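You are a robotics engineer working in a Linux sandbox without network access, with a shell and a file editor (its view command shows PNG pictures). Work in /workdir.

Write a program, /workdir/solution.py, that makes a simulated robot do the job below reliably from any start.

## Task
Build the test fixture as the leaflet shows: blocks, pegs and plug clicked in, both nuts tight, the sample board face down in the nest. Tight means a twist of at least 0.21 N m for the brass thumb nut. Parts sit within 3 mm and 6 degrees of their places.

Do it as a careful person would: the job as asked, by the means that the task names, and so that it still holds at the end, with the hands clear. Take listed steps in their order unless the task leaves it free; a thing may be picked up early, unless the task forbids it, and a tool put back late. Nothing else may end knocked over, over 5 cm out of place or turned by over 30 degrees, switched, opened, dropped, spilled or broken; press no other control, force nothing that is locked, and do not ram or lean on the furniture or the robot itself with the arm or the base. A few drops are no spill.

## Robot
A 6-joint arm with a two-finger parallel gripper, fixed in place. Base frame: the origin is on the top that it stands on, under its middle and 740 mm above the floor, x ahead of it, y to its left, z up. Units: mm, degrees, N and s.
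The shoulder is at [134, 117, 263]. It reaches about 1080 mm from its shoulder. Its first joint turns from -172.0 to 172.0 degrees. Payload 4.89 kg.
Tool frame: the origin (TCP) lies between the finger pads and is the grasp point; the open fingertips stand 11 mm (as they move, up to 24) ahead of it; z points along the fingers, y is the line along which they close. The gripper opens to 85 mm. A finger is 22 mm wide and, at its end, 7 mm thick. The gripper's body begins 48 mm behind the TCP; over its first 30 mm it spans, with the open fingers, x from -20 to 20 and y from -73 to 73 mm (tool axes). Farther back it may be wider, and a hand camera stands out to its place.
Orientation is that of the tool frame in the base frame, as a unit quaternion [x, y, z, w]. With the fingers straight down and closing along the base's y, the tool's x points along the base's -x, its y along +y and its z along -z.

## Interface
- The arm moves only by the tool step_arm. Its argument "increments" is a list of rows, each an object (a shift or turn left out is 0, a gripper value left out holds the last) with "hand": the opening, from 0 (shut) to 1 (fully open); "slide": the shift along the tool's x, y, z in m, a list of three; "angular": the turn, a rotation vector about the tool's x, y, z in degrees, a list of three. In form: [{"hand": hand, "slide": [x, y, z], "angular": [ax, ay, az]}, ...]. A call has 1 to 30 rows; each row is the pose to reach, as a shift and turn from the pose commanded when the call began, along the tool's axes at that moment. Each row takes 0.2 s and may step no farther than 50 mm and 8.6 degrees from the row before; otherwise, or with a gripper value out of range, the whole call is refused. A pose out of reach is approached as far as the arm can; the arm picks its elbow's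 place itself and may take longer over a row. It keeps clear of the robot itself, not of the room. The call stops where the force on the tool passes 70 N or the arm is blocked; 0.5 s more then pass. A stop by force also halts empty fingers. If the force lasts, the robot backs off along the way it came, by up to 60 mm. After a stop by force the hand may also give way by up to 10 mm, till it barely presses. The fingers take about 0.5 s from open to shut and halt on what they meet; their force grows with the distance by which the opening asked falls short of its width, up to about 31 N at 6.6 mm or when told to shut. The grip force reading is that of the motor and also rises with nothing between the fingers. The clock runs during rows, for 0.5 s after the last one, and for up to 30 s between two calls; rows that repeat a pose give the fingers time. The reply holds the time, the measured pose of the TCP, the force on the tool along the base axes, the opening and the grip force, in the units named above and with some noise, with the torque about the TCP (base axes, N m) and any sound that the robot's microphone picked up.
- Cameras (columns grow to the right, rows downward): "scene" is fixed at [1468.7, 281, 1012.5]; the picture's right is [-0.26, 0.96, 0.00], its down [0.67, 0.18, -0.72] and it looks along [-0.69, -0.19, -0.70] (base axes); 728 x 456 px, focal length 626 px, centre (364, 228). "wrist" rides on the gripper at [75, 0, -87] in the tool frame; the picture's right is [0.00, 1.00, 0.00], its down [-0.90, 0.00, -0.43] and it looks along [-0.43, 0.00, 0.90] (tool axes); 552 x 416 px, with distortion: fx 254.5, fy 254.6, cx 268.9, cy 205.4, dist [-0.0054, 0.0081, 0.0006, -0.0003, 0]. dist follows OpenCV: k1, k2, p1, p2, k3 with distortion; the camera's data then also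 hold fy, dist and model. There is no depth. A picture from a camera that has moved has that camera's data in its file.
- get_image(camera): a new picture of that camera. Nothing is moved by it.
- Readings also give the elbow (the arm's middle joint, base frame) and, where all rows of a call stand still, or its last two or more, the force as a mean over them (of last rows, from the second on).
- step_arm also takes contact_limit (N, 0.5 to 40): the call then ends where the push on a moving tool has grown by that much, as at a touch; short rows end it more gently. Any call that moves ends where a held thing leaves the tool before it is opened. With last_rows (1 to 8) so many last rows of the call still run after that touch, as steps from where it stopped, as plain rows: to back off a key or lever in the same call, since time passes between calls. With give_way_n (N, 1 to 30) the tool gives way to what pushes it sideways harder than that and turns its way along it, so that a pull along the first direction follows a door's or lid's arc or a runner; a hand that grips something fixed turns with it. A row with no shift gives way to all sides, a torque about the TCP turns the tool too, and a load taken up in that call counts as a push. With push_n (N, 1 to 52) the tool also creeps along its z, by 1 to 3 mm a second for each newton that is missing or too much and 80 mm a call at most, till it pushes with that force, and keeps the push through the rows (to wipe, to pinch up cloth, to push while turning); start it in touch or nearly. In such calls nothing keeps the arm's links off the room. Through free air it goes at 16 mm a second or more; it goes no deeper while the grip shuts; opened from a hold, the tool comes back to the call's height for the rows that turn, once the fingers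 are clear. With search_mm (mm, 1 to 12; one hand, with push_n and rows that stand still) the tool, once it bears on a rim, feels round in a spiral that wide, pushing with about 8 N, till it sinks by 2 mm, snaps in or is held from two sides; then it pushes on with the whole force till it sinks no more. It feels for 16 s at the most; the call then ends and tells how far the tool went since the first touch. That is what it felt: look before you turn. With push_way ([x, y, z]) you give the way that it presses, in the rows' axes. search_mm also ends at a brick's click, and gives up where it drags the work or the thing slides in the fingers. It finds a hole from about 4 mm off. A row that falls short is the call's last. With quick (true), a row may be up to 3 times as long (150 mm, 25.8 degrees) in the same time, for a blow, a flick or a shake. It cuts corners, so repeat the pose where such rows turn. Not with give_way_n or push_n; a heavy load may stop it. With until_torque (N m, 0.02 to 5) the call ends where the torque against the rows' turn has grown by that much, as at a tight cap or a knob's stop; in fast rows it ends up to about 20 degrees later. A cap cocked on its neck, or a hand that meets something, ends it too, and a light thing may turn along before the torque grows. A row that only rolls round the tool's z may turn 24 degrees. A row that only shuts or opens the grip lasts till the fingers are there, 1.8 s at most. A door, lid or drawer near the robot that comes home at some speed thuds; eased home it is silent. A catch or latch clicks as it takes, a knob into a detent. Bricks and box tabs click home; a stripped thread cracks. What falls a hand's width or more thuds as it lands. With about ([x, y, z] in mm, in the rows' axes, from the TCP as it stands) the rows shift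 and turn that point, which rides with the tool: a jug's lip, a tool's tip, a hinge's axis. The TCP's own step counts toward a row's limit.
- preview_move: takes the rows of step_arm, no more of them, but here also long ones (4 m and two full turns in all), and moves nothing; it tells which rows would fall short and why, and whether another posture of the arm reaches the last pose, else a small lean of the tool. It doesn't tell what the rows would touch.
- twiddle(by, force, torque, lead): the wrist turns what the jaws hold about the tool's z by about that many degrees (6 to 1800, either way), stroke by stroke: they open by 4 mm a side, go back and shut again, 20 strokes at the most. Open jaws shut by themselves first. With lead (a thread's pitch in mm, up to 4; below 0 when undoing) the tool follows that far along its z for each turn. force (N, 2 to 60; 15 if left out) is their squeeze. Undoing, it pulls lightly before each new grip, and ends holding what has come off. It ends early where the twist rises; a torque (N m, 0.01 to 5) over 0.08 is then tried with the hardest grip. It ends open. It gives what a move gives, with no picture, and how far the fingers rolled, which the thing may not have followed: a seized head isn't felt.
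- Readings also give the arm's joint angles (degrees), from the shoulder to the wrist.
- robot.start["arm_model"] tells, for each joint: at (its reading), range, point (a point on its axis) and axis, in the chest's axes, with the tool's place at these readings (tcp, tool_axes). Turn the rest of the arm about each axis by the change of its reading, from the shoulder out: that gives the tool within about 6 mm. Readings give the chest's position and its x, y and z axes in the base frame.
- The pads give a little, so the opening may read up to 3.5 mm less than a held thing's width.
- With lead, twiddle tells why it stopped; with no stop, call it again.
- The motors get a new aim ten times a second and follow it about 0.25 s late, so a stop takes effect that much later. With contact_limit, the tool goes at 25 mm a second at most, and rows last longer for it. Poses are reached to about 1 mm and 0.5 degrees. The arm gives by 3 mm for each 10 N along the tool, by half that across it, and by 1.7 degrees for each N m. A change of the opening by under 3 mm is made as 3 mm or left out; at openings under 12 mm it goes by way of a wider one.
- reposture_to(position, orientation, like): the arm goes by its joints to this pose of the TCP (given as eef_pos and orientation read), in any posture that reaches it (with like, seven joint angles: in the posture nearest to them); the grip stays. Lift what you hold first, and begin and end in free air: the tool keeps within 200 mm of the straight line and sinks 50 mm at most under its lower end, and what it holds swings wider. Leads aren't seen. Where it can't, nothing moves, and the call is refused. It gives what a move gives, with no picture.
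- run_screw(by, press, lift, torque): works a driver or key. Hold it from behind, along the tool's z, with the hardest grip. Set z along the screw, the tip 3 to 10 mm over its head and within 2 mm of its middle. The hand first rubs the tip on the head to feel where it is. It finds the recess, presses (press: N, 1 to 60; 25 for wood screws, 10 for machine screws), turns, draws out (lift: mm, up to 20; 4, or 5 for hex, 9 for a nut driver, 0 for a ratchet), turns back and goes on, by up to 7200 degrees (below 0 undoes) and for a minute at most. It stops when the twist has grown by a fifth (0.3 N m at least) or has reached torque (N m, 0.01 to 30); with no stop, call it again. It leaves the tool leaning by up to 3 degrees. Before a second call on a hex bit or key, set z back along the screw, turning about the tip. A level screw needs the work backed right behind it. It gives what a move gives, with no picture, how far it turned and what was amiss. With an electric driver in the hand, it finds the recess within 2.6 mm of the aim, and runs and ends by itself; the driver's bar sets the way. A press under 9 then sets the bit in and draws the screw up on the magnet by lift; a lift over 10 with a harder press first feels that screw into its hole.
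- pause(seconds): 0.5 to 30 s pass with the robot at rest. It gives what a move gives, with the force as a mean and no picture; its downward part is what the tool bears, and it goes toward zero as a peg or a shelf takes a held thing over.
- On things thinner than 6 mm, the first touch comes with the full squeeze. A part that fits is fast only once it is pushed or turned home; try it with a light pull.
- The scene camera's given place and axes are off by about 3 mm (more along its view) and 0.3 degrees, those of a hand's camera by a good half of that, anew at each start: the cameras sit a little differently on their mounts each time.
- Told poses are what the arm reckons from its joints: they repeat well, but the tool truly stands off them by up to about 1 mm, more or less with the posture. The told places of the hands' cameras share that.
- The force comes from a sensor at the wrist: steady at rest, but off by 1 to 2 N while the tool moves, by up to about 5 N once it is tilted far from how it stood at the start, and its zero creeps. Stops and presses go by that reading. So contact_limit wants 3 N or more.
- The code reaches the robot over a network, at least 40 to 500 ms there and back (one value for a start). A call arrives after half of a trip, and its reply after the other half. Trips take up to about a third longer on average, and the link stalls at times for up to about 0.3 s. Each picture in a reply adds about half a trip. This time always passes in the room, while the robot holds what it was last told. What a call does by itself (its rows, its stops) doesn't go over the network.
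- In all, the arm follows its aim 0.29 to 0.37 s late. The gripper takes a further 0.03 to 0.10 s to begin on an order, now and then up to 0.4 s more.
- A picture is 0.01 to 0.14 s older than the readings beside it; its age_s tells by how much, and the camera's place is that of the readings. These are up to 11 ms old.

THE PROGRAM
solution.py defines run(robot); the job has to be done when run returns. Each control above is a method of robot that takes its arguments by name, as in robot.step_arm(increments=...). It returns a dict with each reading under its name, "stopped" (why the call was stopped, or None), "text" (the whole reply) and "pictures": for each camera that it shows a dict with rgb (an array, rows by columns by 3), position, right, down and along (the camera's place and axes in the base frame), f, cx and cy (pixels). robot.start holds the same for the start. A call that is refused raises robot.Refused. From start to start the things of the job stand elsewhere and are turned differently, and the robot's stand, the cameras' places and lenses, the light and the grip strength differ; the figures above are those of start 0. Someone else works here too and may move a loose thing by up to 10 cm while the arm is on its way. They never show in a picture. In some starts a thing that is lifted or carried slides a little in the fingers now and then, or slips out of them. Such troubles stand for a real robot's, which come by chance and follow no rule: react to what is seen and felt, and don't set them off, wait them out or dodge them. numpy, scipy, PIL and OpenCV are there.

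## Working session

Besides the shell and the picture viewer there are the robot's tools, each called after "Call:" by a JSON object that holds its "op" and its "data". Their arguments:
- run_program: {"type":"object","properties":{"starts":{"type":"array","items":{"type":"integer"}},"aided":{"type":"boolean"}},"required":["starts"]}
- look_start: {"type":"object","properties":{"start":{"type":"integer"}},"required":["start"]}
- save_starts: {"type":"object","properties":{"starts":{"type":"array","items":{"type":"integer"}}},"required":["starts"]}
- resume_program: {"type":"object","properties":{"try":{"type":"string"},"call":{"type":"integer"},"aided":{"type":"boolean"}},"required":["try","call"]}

Start 0 reads:
time: 0.0
eef_pos: [589.9, -177.2, 271.2]
orientation: [0.001, 1.0, 0.0, -0.001]
wrist_force: [0.0, 0.0, 0.0]
torque: [0.0, 0.0, 0.0]
opening: 85.2
grip_force: 0.1
joint angles: [-32.3, 11.9, 0.0, 103.1, 114.9, 90.0, -32.3]
elbow: [138.0, -40.9, 679.1]
chest position: [-0.1, -0.0, 262.9]
chest axes: [[1.0, 0.0, 0.0], [0.0, 1.0, 0.0], [0.0, 0.0, 1.0]]
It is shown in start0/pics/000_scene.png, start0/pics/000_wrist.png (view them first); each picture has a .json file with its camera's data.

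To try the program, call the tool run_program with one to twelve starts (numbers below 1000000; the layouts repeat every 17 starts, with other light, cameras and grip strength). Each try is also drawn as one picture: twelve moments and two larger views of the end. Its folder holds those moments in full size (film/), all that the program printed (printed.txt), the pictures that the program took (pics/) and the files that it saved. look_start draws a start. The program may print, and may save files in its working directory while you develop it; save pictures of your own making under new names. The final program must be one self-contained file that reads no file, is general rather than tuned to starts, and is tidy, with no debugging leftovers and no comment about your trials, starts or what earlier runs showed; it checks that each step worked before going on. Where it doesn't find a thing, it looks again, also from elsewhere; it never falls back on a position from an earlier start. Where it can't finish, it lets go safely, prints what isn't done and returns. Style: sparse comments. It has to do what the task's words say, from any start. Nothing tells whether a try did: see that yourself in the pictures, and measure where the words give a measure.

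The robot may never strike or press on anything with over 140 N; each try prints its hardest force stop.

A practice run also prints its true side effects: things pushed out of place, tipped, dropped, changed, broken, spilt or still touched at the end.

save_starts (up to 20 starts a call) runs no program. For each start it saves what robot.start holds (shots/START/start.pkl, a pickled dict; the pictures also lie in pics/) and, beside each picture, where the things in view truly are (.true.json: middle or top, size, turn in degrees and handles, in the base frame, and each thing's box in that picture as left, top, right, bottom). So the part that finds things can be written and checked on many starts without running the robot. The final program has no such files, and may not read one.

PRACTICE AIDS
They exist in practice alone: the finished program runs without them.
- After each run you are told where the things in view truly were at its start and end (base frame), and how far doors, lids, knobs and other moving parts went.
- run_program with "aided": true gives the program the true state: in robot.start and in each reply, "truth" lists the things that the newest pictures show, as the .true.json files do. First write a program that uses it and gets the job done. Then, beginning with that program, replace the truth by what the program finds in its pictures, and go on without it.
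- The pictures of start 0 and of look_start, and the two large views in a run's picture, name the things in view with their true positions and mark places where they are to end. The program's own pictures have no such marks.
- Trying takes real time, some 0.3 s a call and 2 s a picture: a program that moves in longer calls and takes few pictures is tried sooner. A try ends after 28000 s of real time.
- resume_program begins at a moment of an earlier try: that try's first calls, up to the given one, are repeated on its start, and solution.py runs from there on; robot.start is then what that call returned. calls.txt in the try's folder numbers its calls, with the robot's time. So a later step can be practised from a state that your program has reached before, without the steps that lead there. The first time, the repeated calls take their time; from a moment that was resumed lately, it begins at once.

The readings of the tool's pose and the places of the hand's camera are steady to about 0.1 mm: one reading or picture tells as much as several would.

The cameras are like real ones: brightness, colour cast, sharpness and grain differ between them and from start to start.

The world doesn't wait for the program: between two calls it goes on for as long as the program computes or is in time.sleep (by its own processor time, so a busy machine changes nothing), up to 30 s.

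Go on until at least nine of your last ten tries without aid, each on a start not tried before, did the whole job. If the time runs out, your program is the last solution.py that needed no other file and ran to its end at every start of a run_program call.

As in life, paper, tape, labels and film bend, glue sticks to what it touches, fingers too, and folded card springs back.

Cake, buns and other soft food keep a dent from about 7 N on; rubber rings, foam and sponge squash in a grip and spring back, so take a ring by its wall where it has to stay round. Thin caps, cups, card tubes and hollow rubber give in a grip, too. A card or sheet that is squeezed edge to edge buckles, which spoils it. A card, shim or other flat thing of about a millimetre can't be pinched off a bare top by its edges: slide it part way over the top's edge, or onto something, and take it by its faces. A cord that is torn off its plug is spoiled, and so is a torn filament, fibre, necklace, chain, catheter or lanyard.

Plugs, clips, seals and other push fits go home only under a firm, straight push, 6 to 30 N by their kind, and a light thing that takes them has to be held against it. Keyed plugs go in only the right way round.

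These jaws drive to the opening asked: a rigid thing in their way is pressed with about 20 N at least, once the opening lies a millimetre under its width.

```bash
cd /workdir; ls -laR . | head -50; cat start0/pics/*.json; nproc; free -g; python3 -c "import cv2, scipy, numpy; print(cv2.__version__, scipy.__version__, numpy.__version__)"
```

```text
.:
total 16
drwxr-xr-x  4 agent agent 4096 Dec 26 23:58 .
drwxr-xr-x 22 root  root  4096 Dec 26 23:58 ..
drwxr-xr-x  2 agent agent 4096 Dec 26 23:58 pics
drwxr-xr-x  3 agent agent 4096 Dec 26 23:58 start0

./pics:
total 8
drwxr-xr-x 2 agent agent 4096 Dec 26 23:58 .
drwxr-xr-x 4 agent agent 4096 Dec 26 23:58 ..

./start0:
total 12
drwxr-xr-x 3 agent agent 4096 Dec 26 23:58 .
drwxr-xr-x 4 agent agent 4096 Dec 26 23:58 ..
drwxr-xr-x 2 agent agent 4096 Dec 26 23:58 pics

./start0/pics:
total 788
drwxr-xr-x 2 agent agent   4096 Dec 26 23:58 .
drwxr-xr-x 3 agent agent   4096 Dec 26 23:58 ..
-rw-r--r-- 1 agent agent    197 Jan  1  1970 000_scene.json
-rw-r--r-- 1 agent agent 460987 Jan  1  1970 000_scene.png
-rw-r--r-- 1 agent agent    274 Jan  1  1970 000_wrist.json
-rw-r--r-- 1 agent agent 325507 Jan  1  1970 000_wrist.png
{"position": [1468.7, 281.0, 1012.5], "right": [-0.2647, 0.9643, 0.0], "down": [0.6705, 0.1841, -0.7187], "along": [-0.6931, -0.1903, -0.6953], "f": 626.4, "cx": 364.0, "cy": 228.0, "age_s": 0.021}{"position": [515.6, -176.8, 358.3], "right": [0.0012, 1.0, -0.0013], "down": [0.9034, -0.0005, 0.4288], "along": [0.4288, -0.0017, -0.9034], "f": 254.5, "cx": 268.9, "cy": 205.4, "fy": 254.6, "dist": [-0.0054, 0.0081, 0.0006, -0.0003, 0], "model": "radial", "age_s": 0.032}2
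               total        used        free      shared  buff/cache   available
Mem:               3           0           3           0           0           3
Swap:              0           0           0
4.12.0 1.16.1 2.3.5
```

View /workdir/start0/pics/000_scene.png

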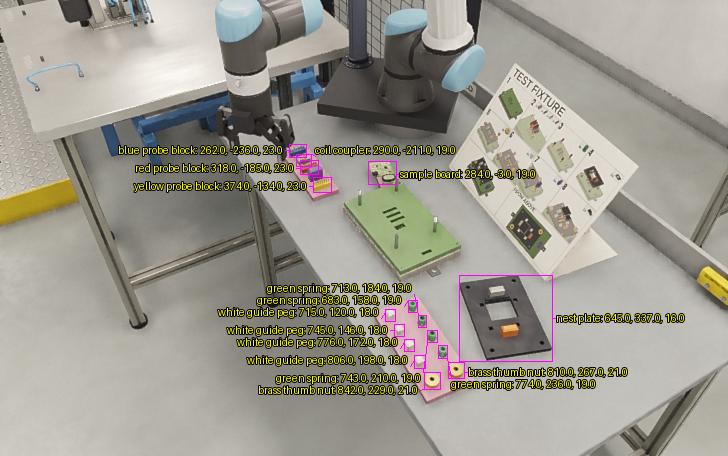

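View /workdir/start0/pics/000_wrist.png

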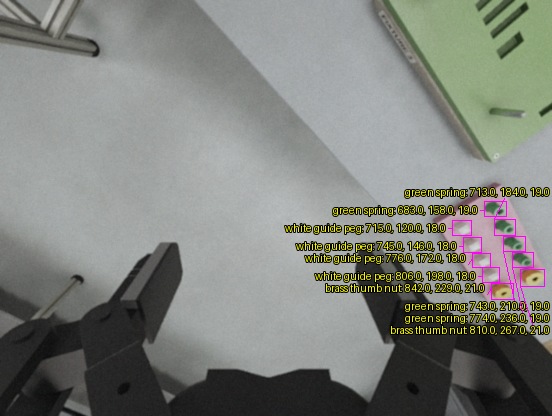

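Call:
{"op": "save_starts", "data": {"starts": [0,1,2,3,4,5,6,7,8,9,10,11,12,13,14,15,16]}}

```text
shots/0: start.pkl, pics/000_scene.true.json, pics/000_wrist.true.json
shots/1: start.pkl, pics/000_scene.true.json, pics/000_wrist.true.json
shots/2: start.pkl, pics/000_scene.true.json, pics/000_wrist.true.json
shots/3: start.pkl, pics/000_scene.true.json, pics/000_wrist.true.json
shots/4: start.pkl, pics/000_scene.true.json, pics/000_wrist.true.json
shots/5: start.pkl, pics/000_scene.true.json, pics/000_wrist.true.json
shots/6: start.pkl, pics/000_scene.true.json, pics/000_wrist.true.json
shots/7: start.pkl, pics/000_scene.true.json, pics/000_wrist.true.json
shots/8: start.pkl, pics/000_scene.true.json, pics/000_wrist.true.json
shots/9: start.pkl, pics/000_scene.true.json, pics/000_wrist.true.json
shots/10: start.pkl, pics/000_scene.true.json, pics/000_wrist.true.json
shots/11: start.pkl, pics/000_scene.true.json, pics/000_wrist.true.json
shots/12: start.pkl, pics/000_scene.true.json, pics/000_wrist.true.json
shots/13: start.pkl, pics/000_scene.true.json, pics/000_wrist.true.json
shots/14: start.pkl, pics/000_scene.true.json, pics/000_wrist.true.json
shots/15: start.pkl, pics/000_scene.true.json, pics/000_wrist.true.json
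shots/16: start.pkl, pics/000_scene.true.json, pics/000_wrist.true.json
```

```bash
cd /workdir; ls -R . | head -80; cat shots/0/pics/*.true.json
```

```text
.:
pics
shots
start0

./pics:

./shots:
0
1
10
11
12
13
14
15
16
2
3
4
5
6
7
8
9

./shots/0:
pics
start.pkl

./shots/0/pics:
000_scene.json
000_scene.png
000_scene.true.json
000_wrist.json
000_wrist.png
000_wrist.true.json

./shots/1:
pics
start.pkl

./shots/1/pics:
000_scene.json
000_scene.png
000_scene.true.json
000_wrist.json
000_wrist.png
000_wrist.true.json

./shots/10:
pics
start.pkl

./shots/10/pics:
000_scene.json
000_scene.png
000_scene.true.json
000_wrist.json
000_wrist.png
000_wrist.true.json

./shots/11:
pics
start.pkl

./shots/11/pics:
000_scene.json
000_scene.png
000_scene.true.json
000_wrist.json
000_wrist.png
000_wrist.true.json

./shots/12:
pics
start.pkl

./shots/12/pics:
000_scene.json
{"time_s": 0.0, "things": [{"name": "nest plate", "centre": [645.0, 337.0, 16.0], "size": [190.0, 130.0, 32.0], "yaw": 25.0, "tilt": 0, "foot_top_z": [0.0, 32.0], "box": [459, 275, 552, 361]}, {"name": "green spring", "centre": [683.0, 158.0, 19.0], "size": [16.0, 16.0, 22.0], "yaw": 41.0, "tilt": 0, "foot_top_z": [8.0, 30.0], "box": [408, 300, 417, 312]}, {"name": "green spring", "centre": [713.0, 184.0, 19.0], "size": [16.0, 16.0, 22.0], "yaw": 41.0, "tilt": 0, "foot_top_z": [8.0, 30.0], "box": [418, 315, 426, 327]}, {"name": "green spring", "centre": [743.0, 210.0, 19.0], "size": [16.0, 16.0, 22.0], "yaw": 41.0, "tilt": 0, "foot_top_z": [8.0, 30.0], "box": [427, 330, 437, 342]}, {"name": "green spring", "centre": [774.0, 236.0, 19.0], "size": [16.0, 16.0, 22.0], "yaw": 41.0, "tilt": 0, "foot_top_z": [8.0, 30.0], "box": [438, 345, 447, 358]}, {"name": "sample board", "centre": [284.0, -3.0, 19.0], "size": [56.0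, 84.0, 10.0], "yaw": -61.0, "tilt": 0, "foot_top_z": [14.0, 25.0], "box": [368, 161, 396, 184]}, {"name": "red probe block", "centre": [318.0, -185.0, 23.0], "size": [12.0, 44.0, 34.0], "yaw": 43.0, "tilt": 0, "foot_top_z": [6.0, 40.0], "box": [300, 160, 318, 174]}, {"name": "yellow probe block", "centre": [374.0, -134.0, 23.0], "size": [12.0, 44.0, 34.0], "yaw": 43.0, "tilt": 0, "foot_top_z": [6.0, 40.0], "box": [313, 177, 331, 192]}, {"name": "blue probe block", "centre": [262.0, -236.0, 23.0], "size": [12.0, 44.0, 34.0], "yaw": 43.0, "tilt": 0, "foot_top_z": [6.0, 40.0], "box": [289, 144, 306, 157]}, {"name": "coil coupler", "centre": [290.0, -211.0, 19.0], "size": [20.0, 32.0, 25.0], "yaw": 43.0, "tilt": 0, "foot_top_z": [6.0, 31.0], "box": [296, 154, 311, 166]}, {"name": "brass thumb nut", "centre": [842.0, 229.0, 21.0], "size": [28.0, 28.0, 15.0], "yaw": 41.0, "tilt": 0, "foot_top_z": [13.0, 28.0], "box": [424, 372, 440, 389]}, {"name": "brass thumb nut", "centre": [810.0, 267.0, 21.0], "size": [28.0, 28.0, 15.0], "yaw": 41.0, "tilt": 0, "foot_top_z": [13.0, 28.0], "box": [448, 362, 464, 378]}, {"name": "white guide peg", "centre": [715.0, 120.0, 18.0], "size": [14.0, 14.0, 24.0], "yaw": 41.0, "tilt": 0, "foot_top_z": [6.0, 30.0], "box": [385, 309, 395, 321]}, {"name": "white guide peg", "centre": [745.0, 146.0, 18.0], "size": [14.0, 14.0, 24.0], "yaw": 41.0, "tilt": 0, "foot_top_z": [6.0, 30.0], "box": [394, 324, 404, 336]}, {"name": "white guide peg", "centre": [776.0, 172.0, 18.0], "size": [14.0, 14.0, 24.0], "yaw": 41.0, "tilt": 0, "foot_top_z": [6.0, 30.0], "box": [404, 339, 414, 351]}, {"name": "white guide peg", "centre": [806.0, 198.0, 18.0], "size": [14.0, 14.0, 24.0], "yaw": 41.0, "tilt": 0, "foot_top_z": [6.0, 30.0], "box": [414, 355, 425, 368]}]}{"time_s":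 0.0, "things": [{"name": "nest plate", "centre": [645.0, 337.0, 16.0], "size": [190.0, 130.0, 32.0], "yaw": 25.0, "tilt": 0, "foot_top_z": [0.0, 32.0]}, {"name": "green spring", "centre": [683.0, 158.0, 19.0], "size": [16.0, 16.0, 22.0], "yaw": 41.0, "tilt": 0, "foot_top_z": [8.0, 30.0], "box": [484, 201, 506, 216]}, {"name": "green spring", "centre": [713.0, 184.0, 19.0], "size": [16.0, 16.0, 22.0], "yaw": 41.0, "tilt": 0, "foot_top_z": [8.0, 30.0], "box": [494, 219, 515, 235]}, {"name": "green spring", "centre": [743.0, 210.0, 19.0], "size": [16.0, 16.0, 22.0], "yaw": 41.0, "tilt": 0, "foot_top_z": [8.0, 30.0], "box": [503, 236, 525, 251]}, {"name": "green spring", "centre": [774.0, 236.0, 19.0], "size": [16.0, 16.0, 22.0], "yaw": 41.0, "tilt": 0, "foot_top_z": [8.0, 30.0], "box": [512, 252, 533, 267]}, {"name": "sample board", "centre": [284.0, -3.0, 19.0], "size": [56.0, 84.0, 10.0], "yaw": -61.0, "tilt": 0, "foot_top_z": [14.0, 25.0]}, {"name": "red probe block", "centre": [318.0, -185.0, 23.0], "size": [12.0, 44.0, 34.0], "yaw": 43.0, "tilt": 0, "foot_top_z": [6.0, 40.0]}, {"name": "yellow probe block", "centre": [374.0, -134.0, 23.0], "size": [12.0, 44.0, 34.0], "yaw": 43.0, "tilt": 0, "foot_top_z": [6.0, 40.0]}, {"name": "blue probe block", "centre": [262.0, -236.0, 23.0], "size": [12.0, 44.0, 34.0], "yaw": 43.0, "tilt": 0, "foot_top_z": [6.0, 40.0]}, {"name": "coil coupler", "centre": [290.0, -211.0, 19.0], "size": [20.0, 32.0, 25.0], "yaw": 43.0, "tilt": 0, "foot_top_z": [6.0, 31.0]}, {"name": "brass thumb nut", "centre": [842.0, 229.0, 21.0], "size": [28.0, 28.0, 15.0], "yaw": 41.0, "tilt": 0, "foot_top_z": [13.0, 28.0], "box": [491, 283, 513, 299]}, {"name": "brass thumb nut", "centre": [810.0, 267.0, 21.0], "size": [28.0, 28.0, 15.0], "yaw": 41.0, "tilt": 0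, "foot_top_z": [13.0, 28.0], "box": [520, 269, 544, 286]}, {"name": "white guide peg", "centre": [715.0, 120.0, 18.0], "size": [14.0, 14.0, 24.0], "yaw": 41.0, "tilt": 0, "foot_top_z": [6.0, 30.0], "box": [452, 220, 471, 235]}, {"name": "white guide peg", "centre": [745.0, 146.0, 18.0], "size": [14.0, 14.0, 24.0], "yaw": 41.0, "tilt": 0, "foot_top_z": [6.0, 30.0], "box": [463, 237, 481, 252]}, {"name": "white guide peg", "centre": [776.0, 172.0, 18.0], "size": [14.0, 14.0, 24.0], "yaw": 41.0, "tilt": 0, "foot_top_z": [6.0, 30.0], "box": [472, 253, 490, 267]}, {"name": "white guide peg", "centre": [806.0, 198.0, 18.0], "size": [14.0, 14.0, 24.0], "yaw": 41.0, "tilt": 0, "foot_top_z": [6.0, 30.0], "box": [482, 267, 499, 282]}]}
```

```bash
cd /workdir; mkdir -p v; python3 -c "
from PIL import Image
for g in range(3):
    ids=list(range(g*6,min(17,g*6+6)))
    im=Image.new('RGB',(728*2,456*3))
    for k,i in enumerate(ids):
        im.paste(Image.open(f'shots/{i}/pics/000_scene.png'),((k%2)*728,(k//2)*456))
    im.save(f'v/sheet{g}.png')
im=Image.open('shots/0/pics/000_scene.png').crop((440,55,650,285)).resize((1050,1150),Image.LANCZOS); im.save('v/leaf0.png')
import pickle
d=pickle.load(open('shots/0/start.pkl','rb'))
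for k,v in d.items():
    if k!='pictures': print(k,v)
"

```

```text
stopped None
text time: 0.0
eef_pos: [589.9, -177.2, 271.2]
orientation: [0.001, 1.0, 0.0, -0.001]
wrist_force: [0.0, 0.0, 0.0]
torque: [0.0, 0.0, 0.0]
opening: 85.2
grip_force: 0.1
joint angles: [-32.3, 11.9, 0.0, 103.1, 114.9, 90.0, -32.3]
elbow: [138.0, -40.9, 679.1]
chest position: [-0.1, -0.0, 262.9]
chest axes: [[1.0, 0.0, 0.0], [0.0, 1.0, 0.0], [0.0, 0.0, 1.0]]
time 0.0
eef_pos [589.9, -177.2, 271.2]
orientation [0.001, 1.0, 0.0, -0.001]
wrist_force [0.0, 0.0, 0.0]
torque [0.0, 0.0, 0.0]
opening 85.2
grip_force 0.1
joint angles [-32.3, 11.9, 0.0, 103.1, 114.9, 90.0, -32.3]
elbow [138.0, -40.9, 679.1]
chest position [-0.1, -0.0, 262.9]
chest axes [[1.0, 0.0, 0.0], [0.0, 1.0, 0.0], [0.0, 0.0, 1.0]]
arm_model {'at': [-32.33, 11.87, 0.0, 103.12, 114.92, 90.04, -32.28], 'range': [[-170.0, 170.0], [-95.0, 112.0], [0.0, 0.0], [2.0, 164.0], [-66.0, 273.0], [-170.0, 170.0], [-175.0, 175.0]], 'point': [[60.0, 0.0, 0.0], [133.8, 116.6, 0.0], [133.8, 116.6, 0.0], [137.6, -40.9, 415.9], [437.8, -230.9, 250.3], [505.8, -123.6, 250.3], [590.1, -177.1, 150.2]], 'axis': [[0.0, 0.0, 1.0], [0.5349, 0.8449, 0.0], [0.0, 0.0, 0.0], [0.5349, 0.8449, 0.0], [-0.5349, -0.8449, 0.0], [-0.8449, 0.5349, 0.0013], [-0.0015, 0.0001, -1.0]], 'slides': [False, False, False, False, False, False, False], 'tcp': [589.9, -177.1, 8.1], 'tool_axes': [[-1.0, 0.0009, 0.0015], [0.0009, 1.0, 0.0001], [-0.0015, 0.0001, -1.0]]}
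```

View /workdir/v/sheet0.png

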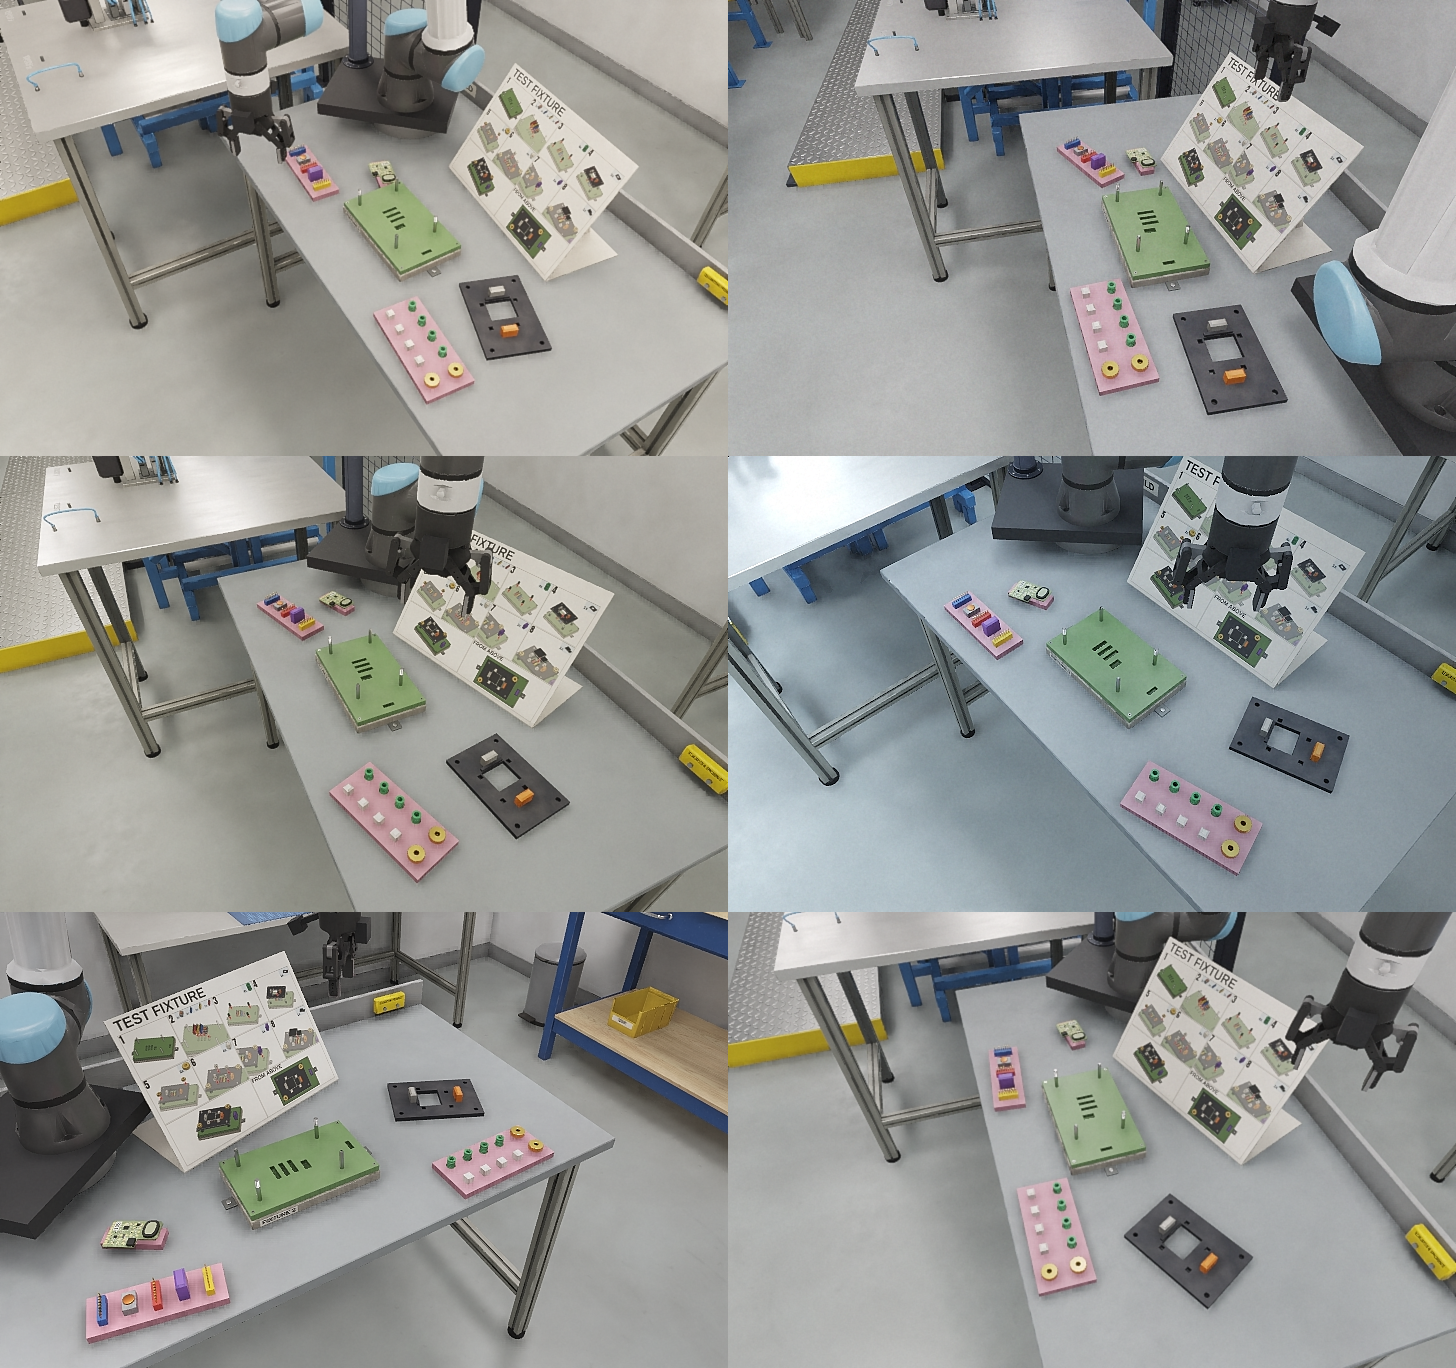

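View /workdir/v/leaf0.png

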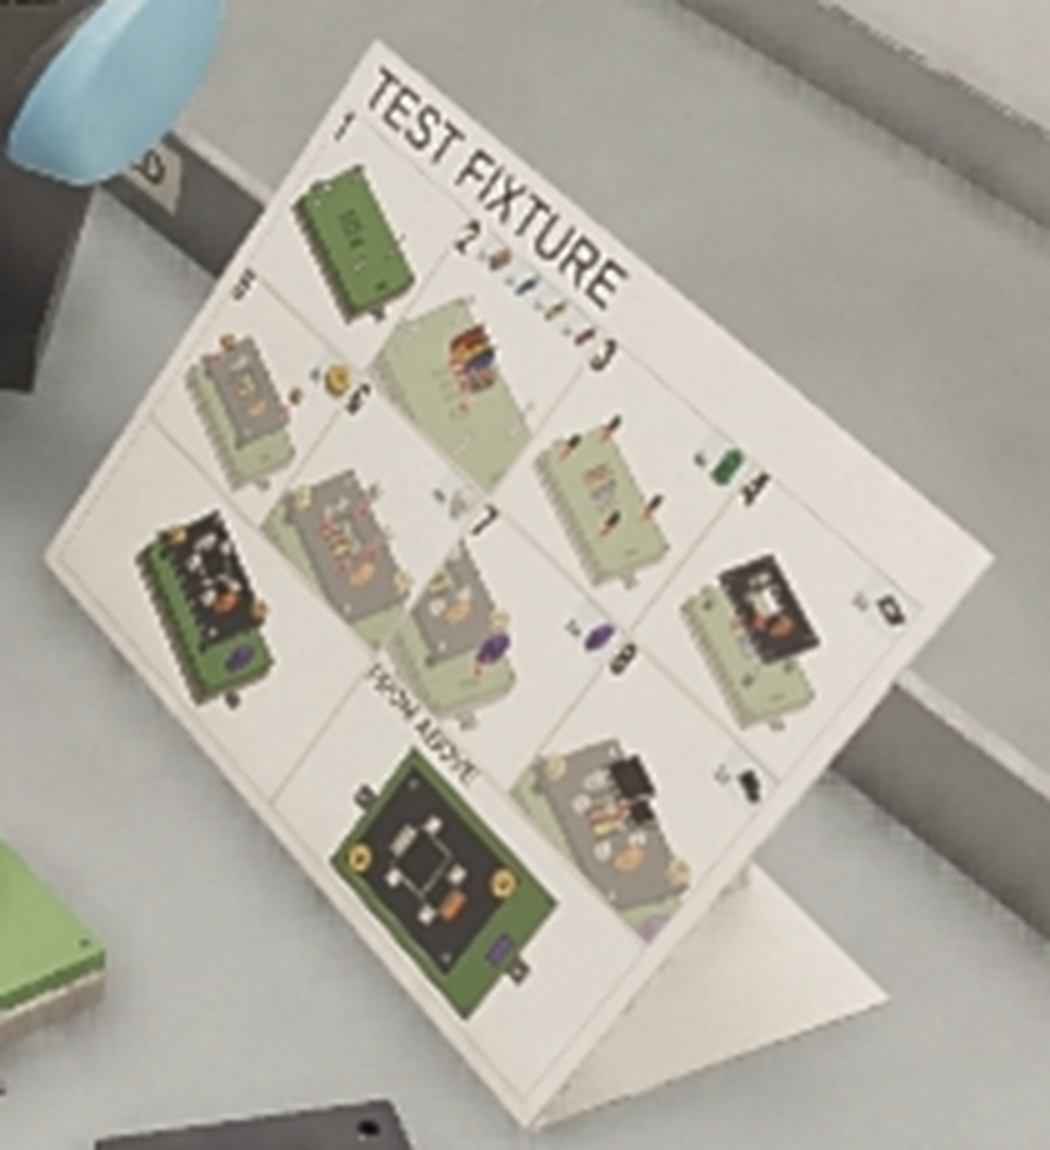

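View /workdir/v/sheet1.png

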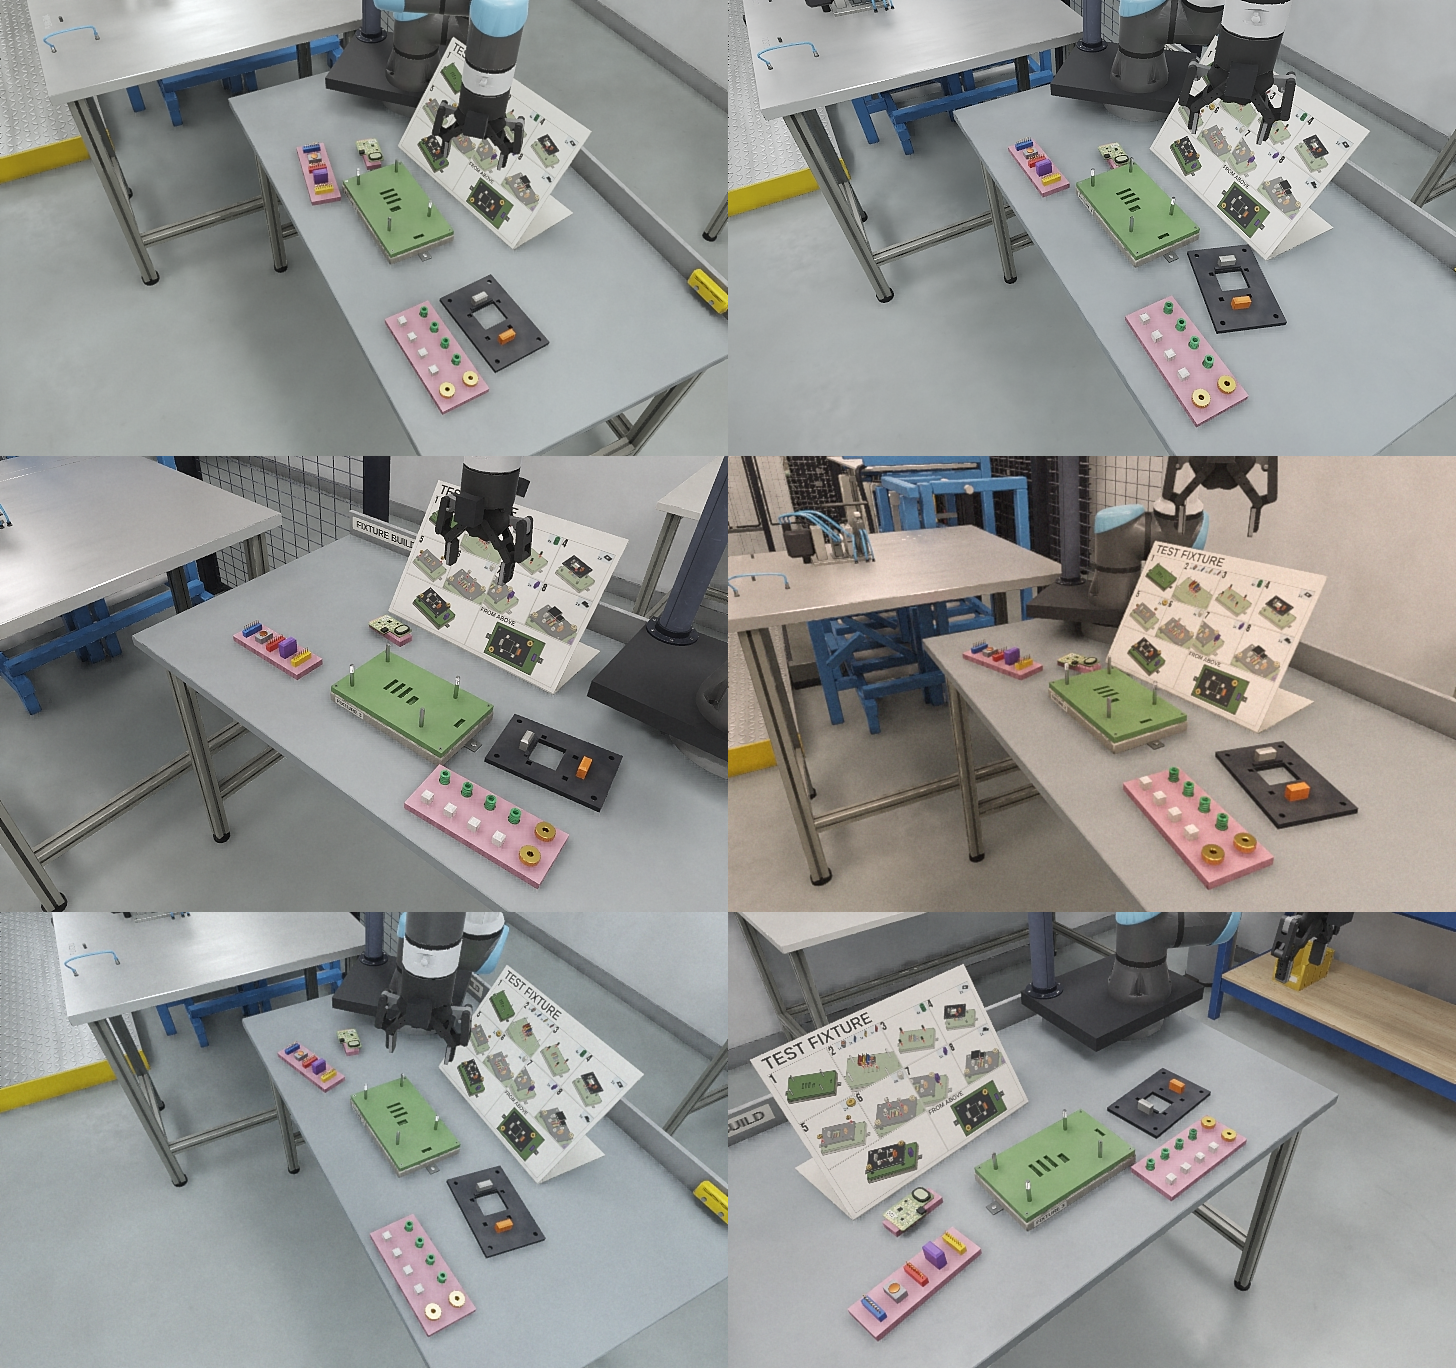

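View /workdir/v/sheet2.png

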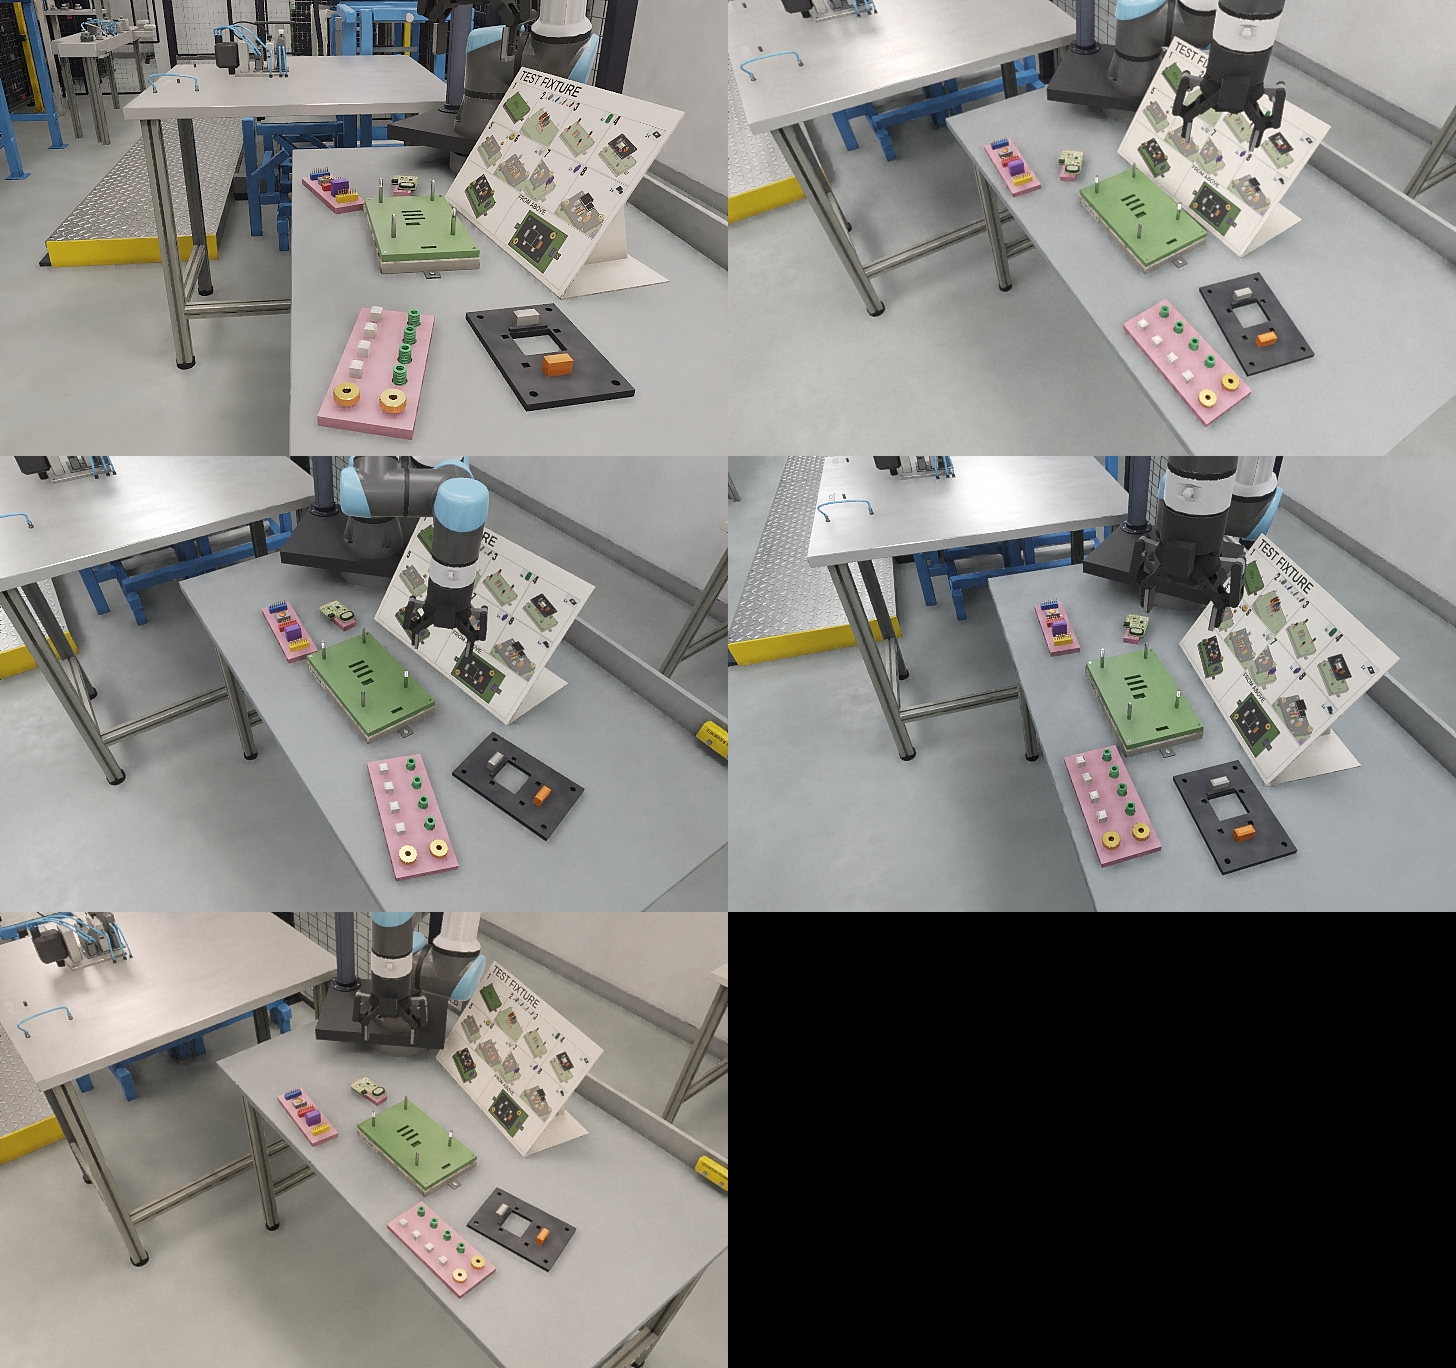

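```bash
cd /workdir; python3 -c "
import json,pickle
for i in range(17):
    d=pickle.load(open(f'shots/{i}/start.pkl','rb'))
    p=d['pictures']['scene']
    print(i,'tcp',d['eef_pos'],d['orientation'],d['joint angles'],'chest',d['chest position'],'cam',p['position'],p['f'],p['rgb'].shape,d['pictures']['wrist']['f'], d['pictures']['wrist']['rgb'].shape)
    t=json.load(open(f'shots/{i}/pics/000_scene.true.json'))['things']
    seen=set()
    s=''
    for x in t:
        if x['name'] in seen: continue
        seen.add(x['name'])
        s+=' | %s %d,%d %d'%(x['name'][:6],x['centre'][0],x['centre'][1],x['yaw'])
    print('   ',s)
print(p.keys(), d['pictures']['wrist'].keys())
"

```

```text
0 tcp [589.9, -177.2, 271.2] [0.001, 1.0, 0.0, -0.001] [-32.3, 11.9, 0.0, 103.1, 114.9, 90.0, -32.3] chest [-0.1, -0.0, 262.9] cam [1468.7  281.  1012.5] 626.4 (456, 728, 3) 254.5 (416, 552, 3)
     | nest p 645,337 25 | green  683,158 41 | sample 284,-3 -61 | red pr 318,-185 43 | yellow 374,-134 43 | blue p 262,-236 43 | coil c 290,-211 43 | brass  842,229 41 | white  715,120 41
1 tcp [96.2, -508.7, 306.0] [0.0, 1.0, 0.0, 0.0] [-101.1, 3.5, 0.0, 107.3, 110.8, 90.0, -101.2] chest [0.0, 0.0, 263.2] cam [602.9 243.  717.5] 481.1 (456, 728, 3) 254.5 (416, 552, 3)
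     | nest p 286,-156 87 | green  441,-330 92 | sample 262,-733 4 | red pr 390,-760 113 | yellow 360,-690 113 | blue p 420,-830 113 | coil c 405,-795 113 | brass  486,-161 92 | white  491,-328 92
2 tcp [611.7, 242.5, 352.5] [0.0, 1.0, 0.0, 0.0] [10.9, 14.2, 0.0, 87.7, 101.8, 90.0, 10.9] chest [0.0, -0.0, 263.1] cam [1214.5  363.2  751.3] 484.9 (456, 728, 3) 254.5 (416, 552, 3)
     | nest p 622,418 53 | green  710,179 63 | sample 205,-106 -22 | red pr 302,-199 64 | yellow 335,-131 64 | blue p 269,-268 64 | coil c 286,-234 64 | brass  830,306 63 | white  754,157 63
3 tcp [613.8, 229.7, 353.8] [-0.001, 1.0, 0.0, 0.001] [9.6, 13.7, 0.0, 88.2, 101.9, 90.0, 9.5] chest [0.1, 0.1, 263.1] cam [1169.3   85.7  891.2] 549.0 (456, 728, 3) 254.5 (416, 552, 3)
     | nest p 621,417 65 | green  715,164 61 | sample 271,-117 -23 | red pr 363,-210 46 | yellow 416,-156 46 | blue p 310,-265 46 | coil c 337,-238 46 | brass  840,285 61 | white  758,140 61
4 tcp [476.2, 342.9, 275.4] [0.0, 1.0, 0.0, -0.001] [25.1, 9.1, 0.0, 105.9, 114.9, 89.9, 25.1] chest [-0.0, -0.0, 263.0] cam [ 776.6 -659.9  749.2] 582.2 (456, 728, 3) 254.5 (416, 552, 3)
     | nest p 668,387 20 | green  734,172 46 | sample 253,-132 -77 | red pr 353,-232 34 | yellow 416,-190 34 | blue p 290,-275 34 | coil c 322,-254 34 | brass  885,258 46 | white  770,137 46
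5 tcp [508.8, 481.8, 352.5] [0.0, 1.0, 0.0, 0.0] [35.3, 21.8, 0.0, 77.4, 99.2, 90.0, 35.3] chest [-0.1, -0.1, 263.0] cam [1120.1  435.9  821.8] 507.1 (456, 728, 3) 254.5 (416, 552, 3)
     | nest p 654,379 73 | green  662,114 43 | sample 227,-99 -40 | red pr 437,-157 39 | yellow 496,-109 39 | blue p 378,-205 39 | coil c 407,-181 39 | brass  818,191 43 | white  696,77 43
6 tcp [609.2, 254.5, 352.9] [0.0, 1.0, 0.0, 0.0] [12.1, 14.5, 0.0, 87.2, 101.7, 90.0, 12.0] chest [0.2, -0.0, 263.0] cam [1425.6  346.7 1064.2] 626.4 (456, 728, 3) 254.5 (416, 552, 3)
     | nest p 681,356 49 | green  717,222 46 | sample 293,-42 -57 | red pr 401,-138 34 | yellow 464,-96 34 | blue p 339,-181 34 | coil c 370,-159 34 | brass  868,308 46 | white  753,187 46
7 tcp [613.6, 229.2, 352.9] [0.0, 1.0, 0.0, 0.0] [9.6, 13.7, 0.0, 88.3, 101.9, 90.0, 9.5] chest [0.1, -0.1, 263.1] cam [1230.5  203.2  763.6] 489.9 (456, 728, 3) 254.5 (416, 552, 3)
     | nest p 605,309 24 | green  701,197 43 | sample 288,-7 -54 | red pr 370,-177 46 | yellow 424,-123 46 | blue p 317,-231 46 | coil c 344,-204 46 | brass  857,275 43 | white  735,161 43
8 tcp [272.1, -391.7, 297.5] [0.0, 1.0, 0.0, 0.0] [-79.1, -5.2, 0.0, 117.2, 112.0, 90.0, -79.1] chest [-0.1, -0.0, 263.0] cam [948.8  -1.9 697.9] 565.6 (456, 728, 3) 254.5 (416, 552, 3)
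     | nest p 259,-206 99 | green  425,-308 94 | sample 157,-648 -7 | red pr 367,-779 90 | yellow 367,-703 90 | blue p 367,-855 90 | coil c 367,-817 90 | brass  463,-138 94 | white  475,-305 94
9 tcp [596.5, 250.2, 380.9] [-0.001, 1.0, 0.0, 0.0] [11.9, 12.0, 0.0, 86.1, 98.1, 90.0, 11.9] chest [-0.1, 0.0, 262.8] cam [1363.1  280.5  503.2] 539.0 (456, 728, 3) 254.5 (416, 552, 3)
     | nest p 622,386 30 | green  673,225 40 | sample 274,-43 -21 | red pr 300,-223 66 | yellow 331,-154 66 | blue p 269,-293 66 | coil c 285,-258 66 | brass  833,293 40 | white  705,187 40
10 tcp [607.2, 130.2, 359.7] [-0.001, 1.0, -0.001, -0.001] [-0.4, 8.6, 0.0, 93.4, 101.9, 90.1, -0.5] chest [-0.1, -0.1, 262.9] cam [1201.6  236.   845.3] 469.2 (456, 728, 3) 254.5 (416, 552, 3)
     | nest p 625,326 36 | green  731,171 46 | sample 208,-147 -58 | red pr 337,-210 63 | yellow 372,-142 63 | blue p 302,-277 63 | coil c 320,-243 63 | brass  883,255 46 | white  767,136 46
11 tcp [498.1, -95.4, 355.7] [0.0, 1.0, 0.0, 0.001] [-29.7, -7.4, 0.0, 110.2, 102.9, 90.0, -29.7] chest [-0.0, -0.0, 262.8] cam [ 930.4 -916.1  780.8] 582.9 (456, 728, 3) 254.5 (416, 552, 3)
     | nest p 306,-174 97 | green  436,-335 92 | sample 240,-713 10 | red pr 367,-775 99 | yellow 355,-700 99 | blue p 379,-850 99 | coil c 373,-812 99 | brass  481,-166 92 | white  486,-333 92
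12 tcp [610.5, 249.3, 353.2] [0.0, 1.0, -0.001, 0.001] [11.6, 14.4, 0.0, 87.4, 101.8, 90.1, 11.6] chest [-0.0, 0.1, 263.0] cam [1264.4  609.1  440.1] 587.3 (456, 728, 3) 254.5 (416, 552, 3)
     | nest p 651,398 50 | green  711,247 27 | sample 271,-79 -61 | red pr 393,-177 64 | yellow 427,-109 64 | blue p 359,-245 64 | coil c 376,-211 64 | brass  882,277 27 | white  733,202 27
13 tcp [617.8, 200.3, 353.1] [0.0, 1.0, 0.0, 0.0] [6.7, 12.8, 0.0, 89.3, 102.2, 90.0, 6.7] chest [0.0, 0.0, 263.1] cam [1246.2  151.6  796.3] 508.1 (456, 728, 3) 254.5 (416, 552, 3)
     | nest p 674,328 30 | green  703,166 47 | sample 323,-110 -83 | red pr 357,-249 40 | yellow 416,-200 40 | blue p 299,-298 40 | coil c 328,-273 40 | brass  854,254 47 | white  740,132 47
14 tcp [472.3, 223.6, 155.0] [0.0, 1.0, 0.0, 0.0] [11.9, 10.7, 0.0, 125.6, 136.3, 90.0, 11.9] chest [-0.0, 0.1, 263.0] cam [1204.1  252.5  781.8] 518.4 (456, 728, 3) 254.5 (416, 552, 3)
     | nest p 632,394 60 | green  650,205 25 | sample 251,-43 -39 | red pr 331,-139 38 | yellow 391,-92 38 | blue p 271,-186 38 | coil c 301,-163 38 | brass  823,231 25 | white  671,160 25
15 tcp [619.4, 183.4, 352.9] [0.0, 1.0, 0.0, 0.0] [5.0, 12.3, 0.0, 90.0, 102.2, 90.0, 5.0] chest [0.2, 0.0, 262.9] cam [1181.   335.1  738.4] 510.1 (456, 728, 3) 254.5 (416, 552, 3)
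     | nest p 640,324 44 | green  636,89 45 | sample 238,-26 -78 | red pr 320,-201 42 | yellow 376,-149 42 | blue p 264,-252 42 | coil c 292,-226 42 | brass  790,171 45 | white  671,54 45
16 tcp [467.5, 15.0, 325.9] [-0.001, 1.0, 0.0, 0.0] [-17.1, -12.4, 0.0, 118.7, 106.4, 90.0, -17.1] chest [0.1, -0.1, 263.1] cam [1508.   115.5 1065.6] 626.4 (456, 728, 3) 254.5 (416, 552, 3)
     | nest p 668,325 61 | green  666,113 46 | sample 278,-53 -39 | red pr 390,-195 39 | yellow 449,-148 39 | blue p 331,-243 39 | coil c 360,-219 39 | brass  818,199 46 | white  703,78 46
dict_keys(['position', 'right', 'down', 'along', 'f', 'cx', 'cy', 'age_s', 'rgb']) dict_keys(['position', 'right', 'down', 'along', 'f', 'cx', 'cy', 'fy', 'dist', 'model', 'age_s', 'rgb'])
```

```bash
cd /workdir; python3 -c "
import pickle,numpy as np
d=pickle.load(open('shots/0/start.pkl','rb'))
p=d['pictures']['scene']
def ray(u,v):
    return np.array(p['right'])*(u-p['cx'])/p['f']+np.array(p['down'])*(v-p['cy'])/p['f']+np.array(p['along'])
def hit(u,v,z):
    r=ray(u,v);c=np.array(p['position']);return c+r*(z-c[2])/r[2]
a=hit(449,167,0);b=hit(545,281,0);print(a,b,np.linalg.norm(a-b))
e=(b-a)/np.linalg.norm(b-a)
c=np.array(p['position'])
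for (u,v),o in (((515,63),a),((638,166),b)):
    r=ray(u,v); t=((o-c)@e)/(r@e); q=c+t*r; print(q,q-o,np.linalg.norm(q-o))
print(hit(617,254,0))
for uv in [(343,206),(404,180),(462,240),(402,274),(394,216),(426,252)]: print(hit(*uv,35))
for uv in [(238,160),(430,456),(728,362)]: print(hit(*uv,0))
"

```

```text
[182.55381471 155.71285327   0.        ] [514.12251306 420.15026638   0.        ] 424.10487756826905
[ 90.09962013 271.63789047 265.27389096] [-92.45419458 115.9250372  265.27389096] 303.90233557817356
[421.60189577 536.15858867 265.78624767] [-92.52061729 116.00832229 265.78624767] 304.4015849448049
[390.50478958 569.77933609   0.        ]
[436.17809289 -53.20866274  35.        ]
[306.22026839  62.92688968  35.        ]
[473.83116503 231.49710812  35.        ]
[606.39551144 126.4429119   35.        ]
[438.0026295   69.23896038  35.        ]
[530.72333396 162.26488831  35.        ]
[ 299.78005543 -382.08116172    0.        ]
[964.04750128 258.05180595   0.        ]
[629.78516177 769.25910743   0.        ]
```

Call:
{"op": "look_start", "data": {"start": 4}}

```text
time: 0.0
eef_pos: [476.2, 342.9, 275.4]
orientation: [0.0, 1.0, 0.0, -0.001]
wrist_force: [0.0, 0.0, 0.0]
torque: [0.0, 0.0, 0.0]
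opening: 85.2
grip_force: 0.1
joint angles: [25.1, 9.1, 0.0, 105.9, 114.9, 89.9, 25.1]
elbow: [118.1, 35.0, 683.1]
chest position: [-0.0, -0.0, 263.0]
chest axes: [[1.0, 0.0, 0.0], [0.0, 1.0, 0.0], [0.0, 0.0, 1.0]]
pictures: runs/002_start4/pics/000_scene.png, runs/002_start4/pics/000_wrist.png
```

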